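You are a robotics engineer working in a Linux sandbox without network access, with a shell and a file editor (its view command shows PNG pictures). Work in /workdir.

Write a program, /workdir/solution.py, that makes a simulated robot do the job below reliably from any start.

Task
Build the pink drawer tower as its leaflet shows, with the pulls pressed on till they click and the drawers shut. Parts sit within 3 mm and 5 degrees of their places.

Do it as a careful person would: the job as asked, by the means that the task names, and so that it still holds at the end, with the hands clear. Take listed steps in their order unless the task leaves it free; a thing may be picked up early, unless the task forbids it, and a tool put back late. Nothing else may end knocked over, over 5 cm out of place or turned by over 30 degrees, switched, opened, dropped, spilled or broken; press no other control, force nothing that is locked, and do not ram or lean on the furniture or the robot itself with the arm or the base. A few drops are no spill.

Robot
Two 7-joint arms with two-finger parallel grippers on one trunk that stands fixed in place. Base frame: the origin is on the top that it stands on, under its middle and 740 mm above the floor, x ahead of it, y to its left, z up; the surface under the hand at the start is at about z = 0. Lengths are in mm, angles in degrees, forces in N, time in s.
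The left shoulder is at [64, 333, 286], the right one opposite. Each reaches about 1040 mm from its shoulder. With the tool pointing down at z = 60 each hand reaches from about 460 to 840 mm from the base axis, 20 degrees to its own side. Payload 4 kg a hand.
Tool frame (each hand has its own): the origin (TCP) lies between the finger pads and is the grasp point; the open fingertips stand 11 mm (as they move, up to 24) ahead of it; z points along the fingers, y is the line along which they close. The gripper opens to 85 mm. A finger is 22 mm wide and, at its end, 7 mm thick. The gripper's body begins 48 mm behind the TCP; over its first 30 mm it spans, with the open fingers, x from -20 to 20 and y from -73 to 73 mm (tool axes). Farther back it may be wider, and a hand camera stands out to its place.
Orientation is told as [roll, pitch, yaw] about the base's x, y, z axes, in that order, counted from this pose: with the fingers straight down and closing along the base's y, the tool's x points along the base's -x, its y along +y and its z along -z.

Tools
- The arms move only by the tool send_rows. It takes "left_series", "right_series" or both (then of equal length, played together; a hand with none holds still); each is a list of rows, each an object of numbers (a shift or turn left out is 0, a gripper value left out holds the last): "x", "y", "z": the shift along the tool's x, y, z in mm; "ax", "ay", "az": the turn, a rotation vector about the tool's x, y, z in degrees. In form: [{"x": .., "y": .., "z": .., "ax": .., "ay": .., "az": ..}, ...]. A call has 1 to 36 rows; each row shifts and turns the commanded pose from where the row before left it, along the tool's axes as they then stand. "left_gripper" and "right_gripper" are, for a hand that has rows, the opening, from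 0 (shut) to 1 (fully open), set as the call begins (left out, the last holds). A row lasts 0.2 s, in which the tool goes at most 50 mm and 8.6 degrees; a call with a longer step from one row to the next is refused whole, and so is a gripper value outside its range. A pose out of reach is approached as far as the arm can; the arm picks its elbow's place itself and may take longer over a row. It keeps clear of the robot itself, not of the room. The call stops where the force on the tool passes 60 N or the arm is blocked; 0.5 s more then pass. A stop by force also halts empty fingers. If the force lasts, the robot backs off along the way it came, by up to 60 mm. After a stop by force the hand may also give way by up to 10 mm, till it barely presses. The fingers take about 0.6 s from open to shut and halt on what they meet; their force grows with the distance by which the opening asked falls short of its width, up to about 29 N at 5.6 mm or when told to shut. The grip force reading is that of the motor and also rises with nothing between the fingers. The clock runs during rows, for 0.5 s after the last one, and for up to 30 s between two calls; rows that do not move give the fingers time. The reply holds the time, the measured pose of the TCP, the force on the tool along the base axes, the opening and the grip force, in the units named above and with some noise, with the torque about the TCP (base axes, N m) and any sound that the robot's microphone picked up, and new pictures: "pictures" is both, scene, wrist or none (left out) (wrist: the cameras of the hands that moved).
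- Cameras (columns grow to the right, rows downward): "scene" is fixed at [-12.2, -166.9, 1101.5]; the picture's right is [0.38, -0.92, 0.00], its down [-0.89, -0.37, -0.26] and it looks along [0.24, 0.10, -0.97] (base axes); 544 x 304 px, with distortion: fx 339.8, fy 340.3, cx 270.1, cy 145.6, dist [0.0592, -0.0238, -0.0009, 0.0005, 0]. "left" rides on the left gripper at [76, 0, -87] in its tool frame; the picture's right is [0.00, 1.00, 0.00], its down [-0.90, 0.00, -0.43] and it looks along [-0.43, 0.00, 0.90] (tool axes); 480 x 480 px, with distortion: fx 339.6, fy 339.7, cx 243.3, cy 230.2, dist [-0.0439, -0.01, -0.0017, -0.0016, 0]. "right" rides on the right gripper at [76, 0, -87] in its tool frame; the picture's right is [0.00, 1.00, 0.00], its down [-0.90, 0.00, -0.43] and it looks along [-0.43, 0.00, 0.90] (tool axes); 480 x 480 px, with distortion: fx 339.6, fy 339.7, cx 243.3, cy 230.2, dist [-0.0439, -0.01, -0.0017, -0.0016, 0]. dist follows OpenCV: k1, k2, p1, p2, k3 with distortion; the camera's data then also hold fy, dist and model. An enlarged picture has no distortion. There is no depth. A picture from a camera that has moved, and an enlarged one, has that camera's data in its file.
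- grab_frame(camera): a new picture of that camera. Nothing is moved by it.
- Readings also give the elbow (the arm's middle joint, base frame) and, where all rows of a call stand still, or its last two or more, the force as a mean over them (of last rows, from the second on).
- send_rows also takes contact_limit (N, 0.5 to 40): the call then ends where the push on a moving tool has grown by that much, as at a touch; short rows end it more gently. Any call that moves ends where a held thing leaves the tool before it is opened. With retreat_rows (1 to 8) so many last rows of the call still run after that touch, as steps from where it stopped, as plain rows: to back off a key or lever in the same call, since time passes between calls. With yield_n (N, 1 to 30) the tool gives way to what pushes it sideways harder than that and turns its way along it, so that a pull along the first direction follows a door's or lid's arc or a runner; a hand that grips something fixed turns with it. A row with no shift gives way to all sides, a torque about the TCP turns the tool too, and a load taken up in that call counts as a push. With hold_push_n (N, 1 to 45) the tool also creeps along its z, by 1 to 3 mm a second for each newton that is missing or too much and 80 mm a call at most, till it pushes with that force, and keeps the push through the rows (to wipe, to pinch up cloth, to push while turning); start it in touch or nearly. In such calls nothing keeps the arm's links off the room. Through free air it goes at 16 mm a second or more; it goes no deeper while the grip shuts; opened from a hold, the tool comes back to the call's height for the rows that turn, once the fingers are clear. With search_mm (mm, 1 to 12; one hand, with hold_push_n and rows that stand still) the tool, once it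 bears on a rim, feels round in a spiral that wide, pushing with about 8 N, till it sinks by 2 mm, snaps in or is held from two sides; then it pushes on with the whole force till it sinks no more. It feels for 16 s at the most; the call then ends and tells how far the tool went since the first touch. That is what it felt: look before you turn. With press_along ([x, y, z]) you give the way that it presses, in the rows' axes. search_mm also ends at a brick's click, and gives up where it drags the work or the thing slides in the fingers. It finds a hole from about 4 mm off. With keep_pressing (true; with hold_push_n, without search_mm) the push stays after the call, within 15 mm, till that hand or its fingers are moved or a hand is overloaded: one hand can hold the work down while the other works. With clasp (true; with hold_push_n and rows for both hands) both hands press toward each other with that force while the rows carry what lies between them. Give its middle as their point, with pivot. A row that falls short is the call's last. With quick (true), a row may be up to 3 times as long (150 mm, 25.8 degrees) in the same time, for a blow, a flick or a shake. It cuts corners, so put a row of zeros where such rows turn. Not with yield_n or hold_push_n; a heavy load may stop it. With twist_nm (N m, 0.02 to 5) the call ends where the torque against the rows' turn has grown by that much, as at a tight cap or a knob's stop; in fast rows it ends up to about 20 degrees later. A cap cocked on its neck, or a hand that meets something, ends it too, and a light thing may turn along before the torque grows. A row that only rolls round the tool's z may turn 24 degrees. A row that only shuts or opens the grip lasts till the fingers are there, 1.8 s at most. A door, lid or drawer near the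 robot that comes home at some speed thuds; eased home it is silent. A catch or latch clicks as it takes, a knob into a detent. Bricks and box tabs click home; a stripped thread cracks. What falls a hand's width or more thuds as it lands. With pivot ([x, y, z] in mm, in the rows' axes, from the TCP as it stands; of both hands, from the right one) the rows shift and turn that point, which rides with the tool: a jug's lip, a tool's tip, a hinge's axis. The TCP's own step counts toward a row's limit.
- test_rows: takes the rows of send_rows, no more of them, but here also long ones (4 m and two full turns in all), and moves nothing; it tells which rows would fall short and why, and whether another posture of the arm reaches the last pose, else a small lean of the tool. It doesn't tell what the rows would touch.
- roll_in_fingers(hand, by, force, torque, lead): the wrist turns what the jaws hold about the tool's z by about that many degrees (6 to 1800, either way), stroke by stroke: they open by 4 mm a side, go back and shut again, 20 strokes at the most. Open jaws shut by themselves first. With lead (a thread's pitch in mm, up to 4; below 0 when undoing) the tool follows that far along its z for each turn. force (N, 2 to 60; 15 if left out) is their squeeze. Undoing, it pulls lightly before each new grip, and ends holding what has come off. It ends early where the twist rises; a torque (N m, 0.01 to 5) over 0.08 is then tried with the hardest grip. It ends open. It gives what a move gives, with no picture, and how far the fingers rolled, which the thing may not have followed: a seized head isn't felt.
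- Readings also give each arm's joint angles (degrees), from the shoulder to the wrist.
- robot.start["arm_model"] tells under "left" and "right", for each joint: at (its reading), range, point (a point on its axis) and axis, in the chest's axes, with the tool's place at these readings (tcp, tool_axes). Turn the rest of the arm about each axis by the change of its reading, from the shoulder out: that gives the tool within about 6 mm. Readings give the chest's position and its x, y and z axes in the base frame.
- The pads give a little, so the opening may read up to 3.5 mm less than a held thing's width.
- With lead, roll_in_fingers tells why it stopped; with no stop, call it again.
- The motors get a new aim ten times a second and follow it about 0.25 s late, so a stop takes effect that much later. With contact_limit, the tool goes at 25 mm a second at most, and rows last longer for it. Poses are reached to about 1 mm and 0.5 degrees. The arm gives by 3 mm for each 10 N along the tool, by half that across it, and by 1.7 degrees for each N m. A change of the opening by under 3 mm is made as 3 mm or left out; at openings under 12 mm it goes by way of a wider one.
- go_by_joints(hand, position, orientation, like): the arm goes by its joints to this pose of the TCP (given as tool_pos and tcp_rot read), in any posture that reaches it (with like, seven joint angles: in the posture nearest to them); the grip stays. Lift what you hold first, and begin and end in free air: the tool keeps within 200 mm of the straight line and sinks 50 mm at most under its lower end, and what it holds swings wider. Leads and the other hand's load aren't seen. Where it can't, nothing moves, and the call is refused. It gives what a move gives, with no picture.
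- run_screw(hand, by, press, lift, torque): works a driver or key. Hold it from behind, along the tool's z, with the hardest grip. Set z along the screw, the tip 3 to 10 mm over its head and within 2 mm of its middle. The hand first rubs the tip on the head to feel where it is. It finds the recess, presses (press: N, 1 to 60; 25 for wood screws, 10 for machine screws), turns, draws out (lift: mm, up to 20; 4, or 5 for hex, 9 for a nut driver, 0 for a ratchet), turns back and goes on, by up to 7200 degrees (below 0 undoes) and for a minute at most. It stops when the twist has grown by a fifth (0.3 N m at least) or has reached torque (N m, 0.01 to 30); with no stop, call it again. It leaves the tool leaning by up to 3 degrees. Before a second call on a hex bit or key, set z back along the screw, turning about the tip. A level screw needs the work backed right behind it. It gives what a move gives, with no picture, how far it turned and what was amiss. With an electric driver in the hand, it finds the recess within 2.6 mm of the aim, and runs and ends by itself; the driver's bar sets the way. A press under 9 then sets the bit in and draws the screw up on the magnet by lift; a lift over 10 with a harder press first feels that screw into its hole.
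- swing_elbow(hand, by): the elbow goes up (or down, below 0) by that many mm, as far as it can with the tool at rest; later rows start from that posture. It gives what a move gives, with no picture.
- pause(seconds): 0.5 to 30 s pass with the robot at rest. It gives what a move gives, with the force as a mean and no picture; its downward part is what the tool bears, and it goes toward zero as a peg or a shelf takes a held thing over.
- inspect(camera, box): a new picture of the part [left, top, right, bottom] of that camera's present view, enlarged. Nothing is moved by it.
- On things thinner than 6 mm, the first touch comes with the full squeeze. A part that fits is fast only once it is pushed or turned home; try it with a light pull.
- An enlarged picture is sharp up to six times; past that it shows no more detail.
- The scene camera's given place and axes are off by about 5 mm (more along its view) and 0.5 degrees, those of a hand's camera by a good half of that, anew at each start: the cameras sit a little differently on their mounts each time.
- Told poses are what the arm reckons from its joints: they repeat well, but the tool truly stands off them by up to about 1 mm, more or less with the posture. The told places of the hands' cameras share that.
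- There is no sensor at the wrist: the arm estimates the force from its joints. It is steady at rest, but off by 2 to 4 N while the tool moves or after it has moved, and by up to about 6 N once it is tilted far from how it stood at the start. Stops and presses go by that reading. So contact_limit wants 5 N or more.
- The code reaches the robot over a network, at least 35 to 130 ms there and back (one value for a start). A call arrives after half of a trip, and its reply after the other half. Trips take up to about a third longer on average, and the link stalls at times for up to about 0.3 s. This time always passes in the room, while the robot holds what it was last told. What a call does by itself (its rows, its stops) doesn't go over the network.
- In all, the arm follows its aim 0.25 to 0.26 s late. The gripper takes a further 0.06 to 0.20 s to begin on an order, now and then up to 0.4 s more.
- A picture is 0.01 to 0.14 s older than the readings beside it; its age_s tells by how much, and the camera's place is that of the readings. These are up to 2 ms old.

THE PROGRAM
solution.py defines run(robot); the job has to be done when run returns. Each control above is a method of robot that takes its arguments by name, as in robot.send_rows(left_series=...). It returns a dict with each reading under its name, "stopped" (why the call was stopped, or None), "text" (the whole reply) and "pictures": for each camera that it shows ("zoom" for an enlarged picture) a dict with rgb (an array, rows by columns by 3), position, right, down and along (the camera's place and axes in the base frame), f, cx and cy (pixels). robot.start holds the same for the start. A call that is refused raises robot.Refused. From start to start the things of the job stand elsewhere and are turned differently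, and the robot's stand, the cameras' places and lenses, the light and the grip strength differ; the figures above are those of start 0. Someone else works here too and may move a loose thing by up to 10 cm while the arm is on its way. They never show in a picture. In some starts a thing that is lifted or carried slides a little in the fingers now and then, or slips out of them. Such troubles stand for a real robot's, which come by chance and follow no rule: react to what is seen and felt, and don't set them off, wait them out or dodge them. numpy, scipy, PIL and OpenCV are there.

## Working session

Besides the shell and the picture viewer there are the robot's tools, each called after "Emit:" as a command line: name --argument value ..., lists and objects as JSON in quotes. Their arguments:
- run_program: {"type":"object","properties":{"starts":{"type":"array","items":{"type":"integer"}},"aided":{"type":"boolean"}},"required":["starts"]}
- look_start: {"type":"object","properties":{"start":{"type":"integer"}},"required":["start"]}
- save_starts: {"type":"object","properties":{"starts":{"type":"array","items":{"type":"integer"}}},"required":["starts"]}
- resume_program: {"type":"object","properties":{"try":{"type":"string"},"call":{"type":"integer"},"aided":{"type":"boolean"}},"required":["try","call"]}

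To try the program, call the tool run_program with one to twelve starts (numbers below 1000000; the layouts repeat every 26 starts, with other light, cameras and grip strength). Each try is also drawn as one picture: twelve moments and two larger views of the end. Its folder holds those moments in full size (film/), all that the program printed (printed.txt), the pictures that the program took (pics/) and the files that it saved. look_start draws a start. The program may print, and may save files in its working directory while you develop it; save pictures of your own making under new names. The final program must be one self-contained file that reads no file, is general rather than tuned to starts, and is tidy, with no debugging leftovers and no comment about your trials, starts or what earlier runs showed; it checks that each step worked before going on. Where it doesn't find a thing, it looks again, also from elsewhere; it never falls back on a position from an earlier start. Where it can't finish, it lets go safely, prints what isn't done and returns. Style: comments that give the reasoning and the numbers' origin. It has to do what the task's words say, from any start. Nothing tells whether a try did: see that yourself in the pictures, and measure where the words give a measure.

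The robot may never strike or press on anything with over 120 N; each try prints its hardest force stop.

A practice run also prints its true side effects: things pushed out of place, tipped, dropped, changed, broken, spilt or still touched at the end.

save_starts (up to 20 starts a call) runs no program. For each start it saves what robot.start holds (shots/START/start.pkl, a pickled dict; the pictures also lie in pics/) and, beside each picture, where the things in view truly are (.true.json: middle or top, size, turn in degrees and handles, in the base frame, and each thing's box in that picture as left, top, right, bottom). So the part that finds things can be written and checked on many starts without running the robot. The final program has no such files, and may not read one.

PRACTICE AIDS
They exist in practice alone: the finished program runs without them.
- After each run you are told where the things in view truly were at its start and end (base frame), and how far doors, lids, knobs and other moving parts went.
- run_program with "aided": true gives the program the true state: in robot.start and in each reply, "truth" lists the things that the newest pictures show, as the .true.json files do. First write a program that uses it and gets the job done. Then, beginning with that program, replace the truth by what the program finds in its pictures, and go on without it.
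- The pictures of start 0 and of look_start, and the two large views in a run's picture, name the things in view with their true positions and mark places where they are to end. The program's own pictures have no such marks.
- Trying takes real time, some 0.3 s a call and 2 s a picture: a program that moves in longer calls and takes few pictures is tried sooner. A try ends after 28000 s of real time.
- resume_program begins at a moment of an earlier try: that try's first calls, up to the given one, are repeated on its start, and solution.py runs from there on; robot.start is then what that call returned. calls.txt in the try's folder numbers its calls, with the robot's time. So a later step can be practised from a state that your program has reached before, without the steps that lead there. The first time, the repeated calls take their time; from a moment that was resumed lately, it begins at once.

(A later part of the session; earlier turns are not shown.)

Emit:
run_program --starts '[0,1,2,3,4,5,6,7,8,9,10,11]'

```text
start 0: the program ran to its end; ended at 79 s after 66 calls; force stops 0; side effects: none; picture: runs/009_start0/film.png
truly, at the start (base frame, mm): tower base middle [326.0, -59.0, 9.0], turned -95.0 degrees; side wall middle [182.0, -14.0, 33.0], turned -86.0 degrees; side wall middle [179.0, 26.0, 33.0], turned -86.0 degrees; tower drawer middle [182.0, -145.0, 15.0], turned 13.0 degrees; drawer divider middle [403.0, -327.0, 17.0], turned -95.0 degrees; tower shelf middle [421.0, 88.0, 9.0], turned -90.0 degrees; side wall middle [177.0, 66.0, 33.0], turned -86.0 degrees; side wall middle [174.0, 106.0, 33.0], turned -86.0 degrees; tower drawer middle [212.0, -293.0, 15.0], turned -73.0 degrees; drawer divider middle [447.0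, -331.0, 17.0], turned -95.0 degrees; tower shelf middle [463.0, 267.0, 9.0], turned 41.0 degrees; side wall middle [172.0, 146.0, 33.0], turned -86.0 degrees; side wall middle [169.0, 186.0, 33.0], turned -86.0 degrees; tower drawer middle [453.0, -192.0, 15.0], turned -5.0 degrees; drawer divider middle [491.0, -335.0, 17.0], turned -95.0 degrees; tower top middle [471.0, -38.0, 8.0], turned -88.0 degrees
truly, at the end (base frame, mm): tower base middle [326.0, -59.0, 9.0], turned -95.0 degrees; side wall middle [182.0, -14.0, 33.0], turned -86.0 degrees; side wall middle [179.0, 26.0, 33.0], turned -86.0 degrees; tower drawer middle [182.0, -145.0, 15.0], turned 13.0 degrees; drawer divider middle [403.0, -327.0, 17.0], turned -95.0 degrees; tower shelf middle [421.0, 88.0, 9.0], turned -90.0 degrees; side wall middle [177.0, 66.0, 33.0], turned -86.0 degrees; side wall middle [174.0, 106.0, 33.0], turned -86.0 degrees; tower drawer middle [212.0, -293.0, 15.0], turned -73.0 degrees; drawer divider middle [447.0, -331.0, 17.0], turned -95.0 degrees; tower shelf middle [463.0, 267.0, 9.0], turned 41.0 degrees; side wall middle [172.0, 146.0, 33.0], turned -86.0 degrees; side wall middle [169.0, 186.0, 33.0], turned -86.0 degrees; tower drawer middle [453.0, -192.0, 15.0], turned -5.0 degrees; drawer divider middle [491.0, -335.0, 17.0], turned -95.0 degrees; tower top middle [471.0, -38.0, 8.0], turned -88.0 degrees

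start 1: the program ran to its end; ended at 82 s after 66 calls; force stops 0; side effects: none; picture: runs/009_start1/film.png
truly, at the start (base frame, mm): tower base middle [220.0, -59.0, 9.0], turned 142.0 degrees; side wall middle [206.0, 65.0, 33.0], turned -101.0 degrees; side wall middle [214.0, 104.0, 33.0], turned -101.0 degrees; tower drawer middle [267.0, -190.0, 15.0], turned -89.0 degrees; drawer divider middle [395.0, -318.0, 17.0], turned -88.0 degrees; tower shelf middle [443.0, 85.0, 9.0], turned -101.0 degrees; side wall middle [221.0, 144.0, 33.0], turned -101.0 degrees; side wall middle [229.0, 183.0, 33.0], turned -101.0 degrees; tower drawer middle [235.0, -295.0, 15.0], turned 100.0 degrees; drawer divider middle [439.0, -316.0, 17.0], turned -88.0 degrees; tower shelf middle [480.0, 279.0, 9.0], turned -93.0 degrees; side wall middle [237.0, 222.0, 33.0], turned -101.0 degrees; side wall middle [244.0, 261.0, 33.0], turned -101.0 degrees; tower drawer middle [467.0, -203.0, 15.0], turned -81.0 degrees; drawer divider middle [483.0, -315.0, 17.0], turned -88.0 degrees; tower top middle [406.0, -50.0, 8.0], turned -99.0 degrees
truly, at the end (base frame, mm): tower base middle [220.0, -59.0, 9.0], turned 142.0 degrees; side wall middle [206.0, 65.0, 33.0], turned -101.0 degrees; side wall middle [214.0, 104.0, 33.0], turned -101.0 degrees; tower drawer middle [267.0, -190.0, 15.0], turned -89.0 degrees; drawer divider middle [395.0, -318.0, 17.0], turned -88.0 degrees; tower shelf middle [443.0, 85.0, 9.0], turned -101.0 degrees; side wall middle [221.0, 144.0, 33.0], turned -101.0 degrees; side wall middle [229.0, 183.0, 33.0], turned -101.0 degrees; tower drawer middle [235.0, -295.0, 15.0], turned 100.0 degrees; drawer divider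 middle [439.0, -316.0, 17.0], turned -88.0 degrees; tower shelf middle [480.0, 279.0, 9.0], turned -93.0 degrees; side wall middle [237.0, 222.0, 33.0], turned -101.0 degrees; side wall middle [244.0, 261.0, 33.0], turned -101.0 degrees; tower drawer middle [467.0, -203.0, 15.0], turned -81.0 degrees; drawer divider middle [483.0, -315.0, 17.0], turned -88.0 degrees; tower top middle [406.0, -50.0, 8.0], turned -99.0 degrees

start 2: the program ran to its end; ended at 73 s after 66 calls; force stops 0; side effects: none; picture: runs/009_start2/film.png
truly, at the start (base frame, mm): tower base middle [285.0, -65.0, 9.0], turned -149.0 degrees; side wall middle [304.0, 53.0, 33.0], turned -82.0 degrees; side wall middle [299.0, 92.0, 33.0], turned -82.0 degrees; tower drawer middle [289.0, -199.0, 15.0], turned -90.0 degrees; drawer divider middle [411.0, -324.0, 17.0], turned -90.0 degrees; tower shelf middle [469.0, 104.0, 9.0], turned 89.0 degrees; side wall middle [294.0, 132.0, 33.0], turned -82.0 degrees; side wall middle [288.0, 172.0, 33.0], turned -82.0 degrees; tower drawer middle [305.0, -297.0, 15.0], turned -89.0 degrees; drawer divider middle [455.0, -324.0, 17.0], turned -90.0 degrees; tower shelf middle [531.0, 272.0, 9.0], turned -98.0 degrees; side wall middle [283.0, 211.0, 33.0], turned -82.0 degrees; side wall middle [278.0, 251.0, 33.0], turned -82.0 degrees; tower drawer middle [440.0, -186.0, 15.0], turned -164.0 degrees; drawer divider middle [499.0, -324.0, 17.0], turned -90.0 degrees; tower top middle [463.0, -36.0, 8.0], turned -100.0 degrees
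truly, at the end (base frame, mm): tower base middle [285.0, -65.0, 9.0], turned -149.0 degrees; side wall middle [304.0, 53.0, 33.0], turned -82.0 degrees; side wall middle [299.0, 92.0, 33.0], turned -82.0 degrees; tower drawer middle [289.0, -199.0, 15.0], turned -90.0 degrees; drawer divider middle [411.0, -324.0, 17.0], turned -90.0 degrees; tower shelf middle [469.0, 104.0, 9.0], turned 89.0 degrees; side wall middle [294.0, 132.0, 33.0], turned -82.0 degrees; side wall middle [288.0, 172.0, 33.0], turned -82.0 degrees; tower drawer middle [305.0, -297.0, 15.0], turned -89.0 degrees; drawer divider middle [455.0, -324.0, 17.0], turned -90.0 degrees; tower shelf middle [531.0, 272.0, 9.0], turned -98.0 degrees; side wall middle [283.0, 211.0, 33.0], turned -82.0 degrees; side wall middle [278.0, 251.0, 33.0], turned -82.0 degrees; tower drawer middle [440.0, -186.0, 15.0], turned -164.0 degrees; drawer divider middle [499.0, -324.0, 17.0], turned -90.0 degrees; tower top middle [463.0, -36.0, 8.0], turned -100.0 degrees

start 3: the program ran to its end; ended at 78 s after 66 calls; force stops 0; side effects: none; picture: runs/009_start3/film.png
truly, at the start (base frame, mm): tower base middle [309.0, -84.0, 9.0], turned -176.0 degrees; side wall middle [207.0, 31.0, 33.0], turned -108.0 degrees; side wall middle [219.0, 70.0, 33.0], turned -108.0 degrees; tower drawer middle [298.0, -220.0, 15.0], turned -88.0 degrees; drawer divider middle [373.0, -329.0, 17.0], turned -87.0 degrees; tower shelf middle [422.0, 122.0, 9.0], turned 86.0 degrees; side wall middle [231.0, 108.0, 33.0], turned -108.0 degrees; side wall middle [243.0, 146.0, 33.0], turned -108.0 degrees; tower drawer middle [196.0, -323.0, 15.0], turned 81.0 degrees; drawer divider middle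 [417.0, -327.0, 17.0], turned -87.0 degrees; tower shelf middle [571.0, 256.0, 9.0], turned -146.0 degrees; side wall middle [256.0, 184.0, 33.0], turned -108.0 degrees; side wall middle [268.0, 222.0, 33.0], turned -108.0 degrees; tower drawer middle [443.0, -182.0, 15.0], turned -92.0 degrees; drawer divider middle [461.0, -324.0, 17.0], turned -87.0 degrees; tower top middle [448.0, -67.0, 8.0], turned 93.0 degrees
truly, at the end (base frame, mm): tower base middle [309.0, -84.0, 9.0], turned -176.0 degrees; side wall middle [207.0, 31.0, 33.0], turned -108.0 degrees; side wall middle [219.0, 70.0, 33.0], turned -108.0 degrees; tower drawer middle [298.0, -220.0, 15.0], turned -88.0 degrees; drawer divider middle [373.0, -329.0, 17.0], turned -87.0 degrees; tower shelf middle [422.0, 122.0, 9.0], turned 86.0 degrees; side wall middle [231.0, 108.0, 33.0], turned -108.0 degrees; side wall middle [243.0, 146.0, 33.0], turned -108.0 degrees; tower drawer middle [196.0, -323.0, 15.0], turned 81.0 degrees; drawer divider middle [417.0, -327.0, 17.0], turned -87.0 degrees; tower shelf middle [571.0, 256.0, 9.0], turned -146.0 degrees; side wall middle [256.0, 184.0, 33.0], turned -108.0 degrees; side wall middle [268.0, 222.0, 33.0], turned -108.0 degrees; tower drawer middle [443.0, -182.0, 15.0], turned -92.0 degrees; drawer divider middle [461.0, -324.0, 17.0], turned -87.0 degrees; tower top middle [448.0, -67.0, 8.0], turned 93.0 degrees

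start 4: the program ran to its end; ended at 78 s after 66 calls; force stops 0; side effects: none; picture: runs/009_start4/film.png
truly, at the start (base frame, mm): tower base middle [238.0, -48.0, 9.0], turned -104.0 degrees; side wall middle [301.0, 90.0, 33.0], turned -57.0 degrees; side wall middle [279.0, 124.0, 33.0], turned -57.0 degrees; tower drawer middle [261.0, -189.0, 15.0], turned -81.0 degrees; drawer divider middle [411.0, -324.0, 17.0], turned -90.0 degrees; tower shelf middle [450.0, 133.0, 9.0], turned -101.0 degrees; side wall middle [258.0, 158.0, 33.0], turned -57.0 degrees; side wall middle [236.0, 191.0, 33.0], turned -57.0 degrees; tower drawer middle [268.0, -305.0, 15.0], turned 77.0 degrees; drawer divider middle [455.0, -324.0, 17.0], turned -90.0 degrees; tower shelf middle [654.0, 167.0, 9.0], turned 96.0 degrees; side wall middle [214.0, 225.0, 33.0], turned -57.0 degrees; side wall middle [193.0, 259.0, 33.0], turned -57.0 degrees; tower drawer middle [446.0, -193.0, 15.0], turned 55.0 degrees; drawer divider middle [499.0, -324.0, 17.0], turned -90.0 degrees; tower top middle [455.0, -48.0, 8.0], turned -1.0 degrees
truly, at the end (base frame, mm): tower base middle [238.0, -48.0, 9.0], turned -104.0 degrees; side wall middle [301.0, 90.0, 33.0], turned -57.0 degrees; side wall middle [279.0, 124.0, 33.0], turned -57.0 degrees; tower drawer middle [261.0, -189.0, 15.0], turned -81.0 degrees; drawer divider middle [411.0, -324.0, 17.0], turned -90.0 degrees; tower shelf middle [450.0, 133.0, 9.0], turned -101.0 degrees; side wall middle [258.0, 158.0, 33.0], turned -57.0 degrees; tower drawer middle [268.0, -305.0, 15.0], turned 77.0 degrees; drawer divider middle [455.0, -324.0, 17.0], turned -90.0 degrees; tower shelf middle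 [654.0, 167.0, 9.0], turned 96.0 degrees; side wall middle [214.0, 225.0, 33.0], turned -57.0 degrees; side wall middle [193.0, 259.0, 33.0], turned -57.0 degrees; tower drawer middle [446.0, -193.0, 15.0], turned 55.0 degrees; drawer divider middle [499.0, -324.0, 17.0], turned -90.0 degrees; tower top middle [455.0, -48.0, 8.0], turned -1.0 degrees; brush cup middle [190.0, -429.0, 24.0], turned 31.0 degrees

start 5: the program ran to its end; ended at 74 s after 66 calls; force stops 0; side effects: none; picture: runs/009_start5/film.png
truly, at the start (base frame, mm): tower base middle [293.0, -40.0, 9.0], turned 11.0 degrees; side wall middle [271.0, 96.0, 33.0], turned -65.0 degrees; side wall middle [253.0, 133.0, 33.0], turned -65.0 degrees; tower drawer middle [122.0, -140.0, 15.0], turned -81.0 degrees; drawer divider middle [394.0, -319.0, 17.0], turned -83.0 degrees; tower shelf middle [433.0, 80.0, 9.0], turned 174.0 degrees; side wall middle [236.0, 169.0, 33.0], turned -65.0 degrees; side wall middle [219.0, 205.0, 33.0], turned -65.0 degrees; tower drawer middle [219.0, -297.0, 15.0], turned -106.0 degrees; drawer divider middle [438.0, -314.0, 17.0], turned -83.0 degrees; tower shelf middle [487.0, 279.0, 9.0], turned 54.0 degrees; side wall middle [202.0, 241.0, 33.0], turned -65.0 degrees; side wall middle [185.0, 277.0, 33.0], turned -65.0 degrees; tower drawer middle [433.0, -207.0, 15.0], turned -88.0 degrees; drawer divider middle [481.0, -309.0, 17.0], turned -83.0 degrees; tower top middle [464.0, -50.0, 8.0], turned -88.0 degrees
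truly, at the end (base frame, mm): tower base middle [293.0, -40.0, 9.0], turned 11.0 degrees; side wall middle [271.0, 96.0, 33.0], turned -65.0 degrees; side wall middle [253.0, 133.0, 33.0], turned -65.0 degrees; tower drawer middle [122.0, -140.0, 15.0], turned -81.0 degrees; drawer divider middle [394.0, -319.0, 17.0], turned -83.0 degrees; tower shelf middle [433.0, 80.0, 9.0], turned 174.0 degrees; side wall middle [236.0, 169.0, 33.0], turned -65.0 degrees; side wall middle [219.0, 205.0, 33.0], turned -65.0 degrees; tower drawer middle [219.0, -297.0, 15.0], turned -106.0 degrees; drawer divider middle [438.0, -314.0, 17.0], turned -83.0 degrees; tower shelf middle [487.0, 279.0, 9.0], turned 54.0 degrees; side wall middle [202.0, 241.0, 33.0], turned -65.0 degrees; side wall middle [185.0, 277.0, 33.0], turned -65.0 degrees; tower drawer middle [433.0, -207.0, 15.0], turned -88.0 degrees; drawer divider middle [481.0, -309.0, 17.0], turned -83.0 degrees; tower top middle [464.0, -50.0, 8.0], turned -88.0 degrees

start 6: the program ran to its end; ended at 80 s after 67 calls; force stops 0; side effects: none; picture: runs/009_start6/film.png
truly, at the start (base frame, mm): tower base middle [330.0, -60.0, 9.0], turned -90.0 degrees; side wall middle [200.0, 83.0, 33.0], turned -96.0 degrees; side wall middle [204.0, 123.0, 33.0], turned -96.0 degrees; tower drawer middle [203.0, -201.0, 15.0], turned 60.0 degrees; drawer divider middle [406.0, -319.0, 17.0], turned -83.0 degrees; tower shelf middle [410.0, 94.0, 9.0], turned -85.0 degrees; side wall middle [208.0, 163.0, 33.0], turned -96.0 degrees; side wall middle [212.0, 203.0, 33.0], turned -96.0 degrees; tower drawer middle [171.0, -35.0, 15.0], turned -92.0 degrees; drawer divider middle [450.0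, -313.0, 17.0], turned -83.0 degrees; tower shelf middle [432.0, 342.0, 9.0], turned 0.0 degrees; side wall middle [216.0, 243.0, 33.0], turned -96.0 degrees; side wall middle [220.0, 282.0, 33.0], turned -96.0 degrees; tower drawer middle [426.0, -200.0, 15.0], turned -93.0 degrees; drawer divider middle [494.0, -308.0, 17.0], turned -83.0 degrees; tower top middle [466.0, -76.0, 8.0], turned 100.0 degrees
truly, at the end (base frame, mm): tower base middle [330.0, -60.0, 9.0], turned -90.0 degrees; side wall middle [200.0, 83.0, 33.0], turned -96.0 degrees; side wall middle [204.0, 123.0, 33.0], turned -96.0 degrees; tower drawer middle [203.0, -201.0, 15.0], turned 60.0 degrees; drawer divider middle [406.0, -319.0, 17.0], turned -83.0 degrees; tower shelf middle [410.0, 94.0, 9.0], turned -85.0 degrees; side wall middle [208.0, 163.0, 33.0], turned -96.0 degrees; side wall middle [212.0, 203.0, 33.0], turned -96.0 degrees; tower drawer middle [171.0, -35.0, 15.0], turned -92.0 degrees; drawer divider middle [450.0, -313.0, 17.0], turned -83.0 degrees; tower shelf middle [432.0, 342.0, 9.0], turned 0.0 degrees; side wall middle [216.0, 243.0, 33.0], turned -96.0 degrees; side wall middle [220.0, 282.0, 33.0], turned -96.0 degrees; tower drawer middle [426.0, -200.0, 15.0], turned -93.0 degrees; drawer divider middle [494.0, -308.0, 17.0], turned -83.0 degrees; tower top middle [466.0, -76.0, 8.0], turned 100.0 degrees

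start 7: the program ran to its end; ended at 81 s after 66 calls; force stops 0; side effects: none; picture: runs/009_start7/film.png
truly, at the start (base frame, mm): tower base middle [267.0, -50.0, 9.0], turned -20.0 degrees; side wall middle [255.0, 77.0, 33.0], turned -73.0 degrees; side wall middle [243.0, 115.0, 33.0], turned -73.0 degrees; tower drawer middle [239.0, -217.0, 15.0], turned -70.0 degrees; drawer divider middle [411.0, -324.0, 17.0], turned -90.0 degrees; tower shelf middle [442.0, 124.0, 9.0], turned 100.0 degrees; side wall middle [231.0, 153.0, 33.0], turned -73.0 degrees; side wall middle [219.0, 191.0, 33.0], turned -73.0 degrees; tower drawer middle [208.0, -375.0, 15.0], turned 174.0 degrees; drawer divider middle [455.0, -324.0, 17.0], turned -90.0 degrees; tower shelf middle [517.0, 289.0, 9.0], turned 101.0 degrees; side wall middle [207.0, 230.0, 33.0], turned -73.0 degrees; side wall middle [195.0, 268.0, 33.0], turned -73.0 degrees; tower drawer middle [407.0, -191.0, 15.0], turned -106.0 degrees; drawer divider middle [499.0, -324.0, 17.0], turned -90.0 degrees; tower top middle [443.0, -35.0, 8.0], turned 98.0 degrees
truly, at the end (base frame, mm): tower base middle [267.0, -50.0, 9.0], turned -20.0 degrees; side wall middle [255.0, 77.0, 33.0], turned -73.0 degrees; side wall middle [243.0, 115.0, 33.0], turned -73.0 degrees; tower drawer middle [239.0, -217.0, 15.0], turned -70.0 degrees; drawer divider middle [411.0, -324.0, 17.0], turned -90.0 degrees; tower shelf middle [442.0, 124.0, 9.0], turned 100.0 degrees; side wall middle [231.0, 153.0, 33.0], turned -73.0 degrees; side wall middle [219.0, 191.0, 33.0], turned -73.0 degrees; tower drawer middle [208.0, -375.0, 15.0], turned 174.0 degrees; drawer divider middle [455.0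, -324.0, 17.0], turned -90.0 degrees; tower shelf middle [517.0, 289.0, 9.0], turned 101.0 degrees; side wall middle [207.0, 230.0, 33.0], turned -73.0 degrees; side wall middle [195.0, 268.0, 33.0], turned -73.0 degrees; tower drawer middle [407.0, -191.0, 15.0], turned -106.0 degrees; drawer divider middle [499.0, -324.0, 17.0], turned -90.0 degrees; tower top middle [443.0, -35.0, 8.0], turned 98.0 degrees

start 8: the program ran to its end; ended at 75 s after 66 calls; force stops 0; side effects: none; picture: runs/009_start8/film.png
truly, at the start (base frame, mm): tower base middle [302.0, -73.0, 9.0], turned -180.0 degrees; side wall middle [234.0, 31.0, 33.0], turned -102.0 degrees; side wall middle [242.0, 70.0, 33.0], turned -102.0 degrees; tower drawer middle [281.0, -190.0, 15.0], turned -86.0 degrees; drawer divider middle [411.0, -324.0, 17.0], turned -90.0 degrees; tower shelf middle [452.0, 129.0, 9.0], turned -64.0 degrees; side wall middle [251.0, 109.0, 33.0], turned -102.0 degrees; side wall middle [259.0, 148.0, 33.0], turned -102.0 degrees; tower drawer middle [85.0, -197.0, 15.0], turned -158.0 degrees; drawer divider middle [455.0, -324.0, 17.0], turned -90.0 degrees; tower shelf middle [554.0, 314.0, 9.0], turned -24.0 degrees; side wall middle [268.0, 187.0, 33.0], turned -102.0 degrees; side wall middle [277.0, 226.0, 33.0], turned -102.0 degrees; tower drawer middle [446.0, -170.0, 15.0], turned -82.0 degrees; drawer divider middle [499.0, -324.0, 17.0], turned -90.0 degrees; tower top middle [431.0, -54.0, 8.0], turned -86.0 degrees
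truly, at the end (base frame, mm): tower base middle [302.0, -73.0, 9.0], turned -180.0 degrees; side wall middle [234.0, 31.0, 33.0], turned -102.0 degrees; side wall middle [242.0, 70.0, 33.0], turned -102.0 degrees; tower drawer middle [281.0, -190.0, 15.0], turned -86.0 degrees; drawer divider middle [411.0, -324.0, 17.0], turned -90.0 degrees; tower shelf middle [452.0, 129.0, 9.0], turned -64.0 degrees; side wall middle [251.0, 109.0, 33.0], turned -102.0 degrees; side wall middle [259.0, 148.0, 33.0], turned -102.0 degrees; tower drawer middle [85.0, -197.0, 15.0], turned -158.0 degrees; drawer divider middle [455.0, -324.0, 17.0], turned -90.0 degrees; tower shelf middle [554.0, 314.0, 9.0], turned -24.0 degrees; side wall middle [268.0, 187.0, 33.0], turned -102.0 degrees; side wall middle [277.0, 226.0, 33.0], turned -102.0 degrees; tower drawer middle [446.0, -170.0, 15.0], turned -82.0 degrees; drawer divider middle [499.0, -324.0, 17.0], turned -90.0 degrees; tower top middle [431.0, -54.0, 8.0], turned -86.0 degrees

start 9: the program ran to its end; ended at 79 s after 66 calls; force stops 0; side effects: none; picture: runs/009_start9/film.png
truly, at the start (base frame, mm): tower base middle [252.0, -47.0, 9.0], turned -145.0 degrees; side wall middle [226.0, 83.0, 33.0], turned -104.0 degrees; side wall middle [236.0, 122.0, 33.0], turned -104.0 degrees; tower drawer middle [207.0, -189.0, 15.0], turned 88.0 degrees; drawer divider middle [411.0, -309.0, 17.0], turned -102.0 degrees; tower shelf middle [433.0, 99.0, 9.0], turned -96.0 degrees; side wall middle [246.0, 161.0, 33.0], turned -104.0 degrees; side wall middle [256.0, 199.0, 33.0], turned -104.0 degrees; tower drawer middle [271.0, -309.0, 15.0], turned -112.0 degrees; drawer divider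 middle [454.0, -318.0, 17.0], turned -102.0 degrees; tower shelf middle [488.0, 288.0, 9.0], turned -26.0 degrees; side wall middle [265.0, 238.0, 33.0], turned -104.0 degrees; side wall middle [275.0, 277.0, 33.0], turned -104.0 degrees; tower drawer middle [467.0, -186.0, 15.0], turned -88.0 degrees; drawer divider middle [497.0, -327.0, 17.0], turned -102.0 degrees; tower top middle [422.0, -44.0, 8.0], turned 71.0 degrees
truly, at the end (base frame, mm): tower base middle [252.0, -47.0, 9.0], turned -145.0 degrees; side wall middle [226.0, 83.0, 33.0], turned -104.0 degrees; side wall middle [236.0, 122.0, 33.0], turned -104.0 degrees; tower drawer middle [207.0, -189.0, 15.0], turned 88.0 degrees; drawer divider middle [411.0, -309.0, 17.0], turned -102.0 degrees; tower shelf middle [433.0, 99.0, 9.0], turned -96.0 degrees; side wall middle [256.0, 199.0, 33.0], turned -104.0 degrees; tower drawer middle [271.0, -309.0, 15.0], turned -112.0 degrees; drawer divider middle [454.0, -318.0, 17.0], turned -102.0 degrees; tower shelf middle [488.0, 288.0, 9.0], turned -26.0 degrees; side wall middle [265.0, 238.0, 33.0], turned -104.0 degrees; side wall middle [275.0, 277.0, 33.0], turned -104.0 degrees; tower drawer middle [467.0, -186.0, 15.0], turned -88.0 degrees; drawer divider middle [497.0, -327.0, 17.0], turned -102.0 degrees; tower top middle [422.0, -44.0, 8.0], turned 71.0 degrees; brush cup middle [604.0, -482.0, 24.0], turned -83.0 degrees

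start 10: the program ran to its end; ended at 75 s after 66 calls; force stops 0; side effects: none; picture: runs/009_start10/film.png
truly, at the start (base frame, mm): tower base middle [284.0, -25.0, 9.0], turned -83.0 degrees; side wall middle [288.0, 83.0, 33.0], turned -87.0 degrees; side wall middle [286.0, 123.0, 33.0], turned -87.0 degrees; tower drawer middle [209.0, -162.0, 15.0], turned -108.0 degrees; drawer divider middle [409.0, -327.0, 17.0], turned -90.0 degrees; tower shelf middle [453.0, 87.0, 9.0], turned -106.0 degrees; side wall middle [284.0, 163.0, 33.0], turned -87.0 degrees; side wall middle [282.0, 203.0, 33.0], turned -87.0 degrees; tower drawer middle [196.0, -284.0, 15.0], turned -91.0 degrees; drawer divider middle [453.0, -328.0, 17.0], turned -90.0 degrees; tower shelf middle [466.0, 252.0, 9.0], turned -159.0 degrees; side wall middle [280.0, 243.0, 33.0], turned -87.0 degrees; side wall middle [277.0, 283.0, 33.0], turned -87.0 degrees; tower drawer middle [430.0, -193.0, 15.0], turned -72.0 degrees; drawer divider middle [497.0, -328.0, 17.0], turned -90.0 degrees; tower top middle [456.0, -60.0, 8.0], turned -92.0 degrees
truly, at the end (base frame, mm): tower base middle [284.0, -25.0, 9.0], turned -83.0 degrees; side wall middle [288.0, 83.0, 33.0], turned -87.0 degrees; side wall middle [286.0, 123.0, 33.0], turned -87.0 degrees; tower drawer middle [209.0, -162.0, 15.0], turned -108.0 degrees; drawer divider middle [409.0, -327.0, 17.0], turned -90.0 degrees; tower shelf middle [453.0, 87.0, 9.0], turned -106.0 degrees; side wall middle [284.0, 163.0, 33.0], turned -87.0 degrees; side wall middle [282.0, 203.0, 33.0], turned -87.0 degrees; tower drawer middle [196.0, -284.0, 15.0], turned -91.0 degrees; drawer divider middle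 [453.0, -328.0, 17.0], turned -90.0 degrees; tower shelf middle [466.0, 252.0, 9.0], turned -159.0 degrees; side wall middle [280.0, 243.0, 33.0], turned -87.0 degrees; side wall middle [277.0, 283.0, 33.0], turned -87.0 degrees; tower drawer middle [430.0, -193.0, 15.0], turned -72.0 degrees; drawer divider middle [497.0, -328.0, 17.0], turned -90.0 degrees; tower top middle [456.0, -60.0, 8.0], turned -92.0 degrees

start 11: the program ran to its end; ended at 75 s after 66 calls; force stops 0; side effects: none; picture: runs/009_start11/film.png
truly, at the start (base frame, mm): tower base middle [253.0, -31.0, 9.0], turned -78.0 degrees; side wall middle [290.0, 60.0, 33.0], turned -90.0 degrees; side wall middle [290.0, 100.0, 33.0], turned -90.0 degrees; tower drawer middle [160.0, -195.0, 15.0], turned 80.0 degrees; drawer divider middle [412.0, -297.0, 17.0], turned -95.0 degrees; tower shelf middle [285.0, 357.0, 9.0], turned -179.0 degrees; side wall middle [290.0, 140.0, 33.0], turned -90.0 degrees; side wall middle [290.0, 180.0, 33.0], turned -90.0 degrees; tower drawer middle [282.0, -311.0, 15.0], turned -81.0 degrees; drawer divider middle [456.0, -301.0, 17.0], turned -95.0 degrees; tower shelf middle [535.0, 253.0, 9.0], turned 77.0 degrees; side wall middle [290.0, 220.0, 33.0], turned -90.0 degrees; side wall middle [290.0, 260.0, 33.0], turned -90.0 degrees; tower drawer middle [410.0, -186.0, 15.0], turned -99.0 degrees; drawer divider middle [500.0, -304.0, 17.0], turned -95.0 degrees; tower top middle [455.0, -9.0, 8.0], turned -31.0 degrees
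truly, at the end (base frame, mm): tower base middle [253.0, -31.0, 9.0], turned -78.0 degrees; side wall middle [290.0, 60.0, 33.0], turned -90.0 degrees; side wall middle [290.0, 100.0, 33.0], turned -90.0 degrees; tower drawer middle [160.0, -195.0, 15.0], turned 80.0 degrees; drawer divider middle [412.0, -297.0, 17.0], turned -95.0 degrees; tower shelf middle [285.0, 357.0, 9.0], turned -179.0 degrees; side wall middle [290.0, 140.0, 33.0], turned -90.0 degrees; side wall middle [290.0, 180.0, 33.0], turned -90.0 degrees; tower drawer middle [282.0, -311.0, 15.0], turned -81.0 degrees; drawer divider middle [456.0, -301.0, 17.0], turned -95.0 degrees; tower shelf middle [535.0, 253.0, 9.0], turned 77.0 degrees; side wall middle [290.0, 220.0, 33.0], turned -90.0 degrees; side wall middle [290.0, 260.0, 33.0], turned -90.0 degrees; tower drawer middle [410.0, -186.0, 15.0], turned -99.0 degrees; drawer divider middle [500.0, -304.0, 17.0], turned -95.0 degrees; tower top middle [455.0, -9.0, 8.0], turned -31.0 degrees
```

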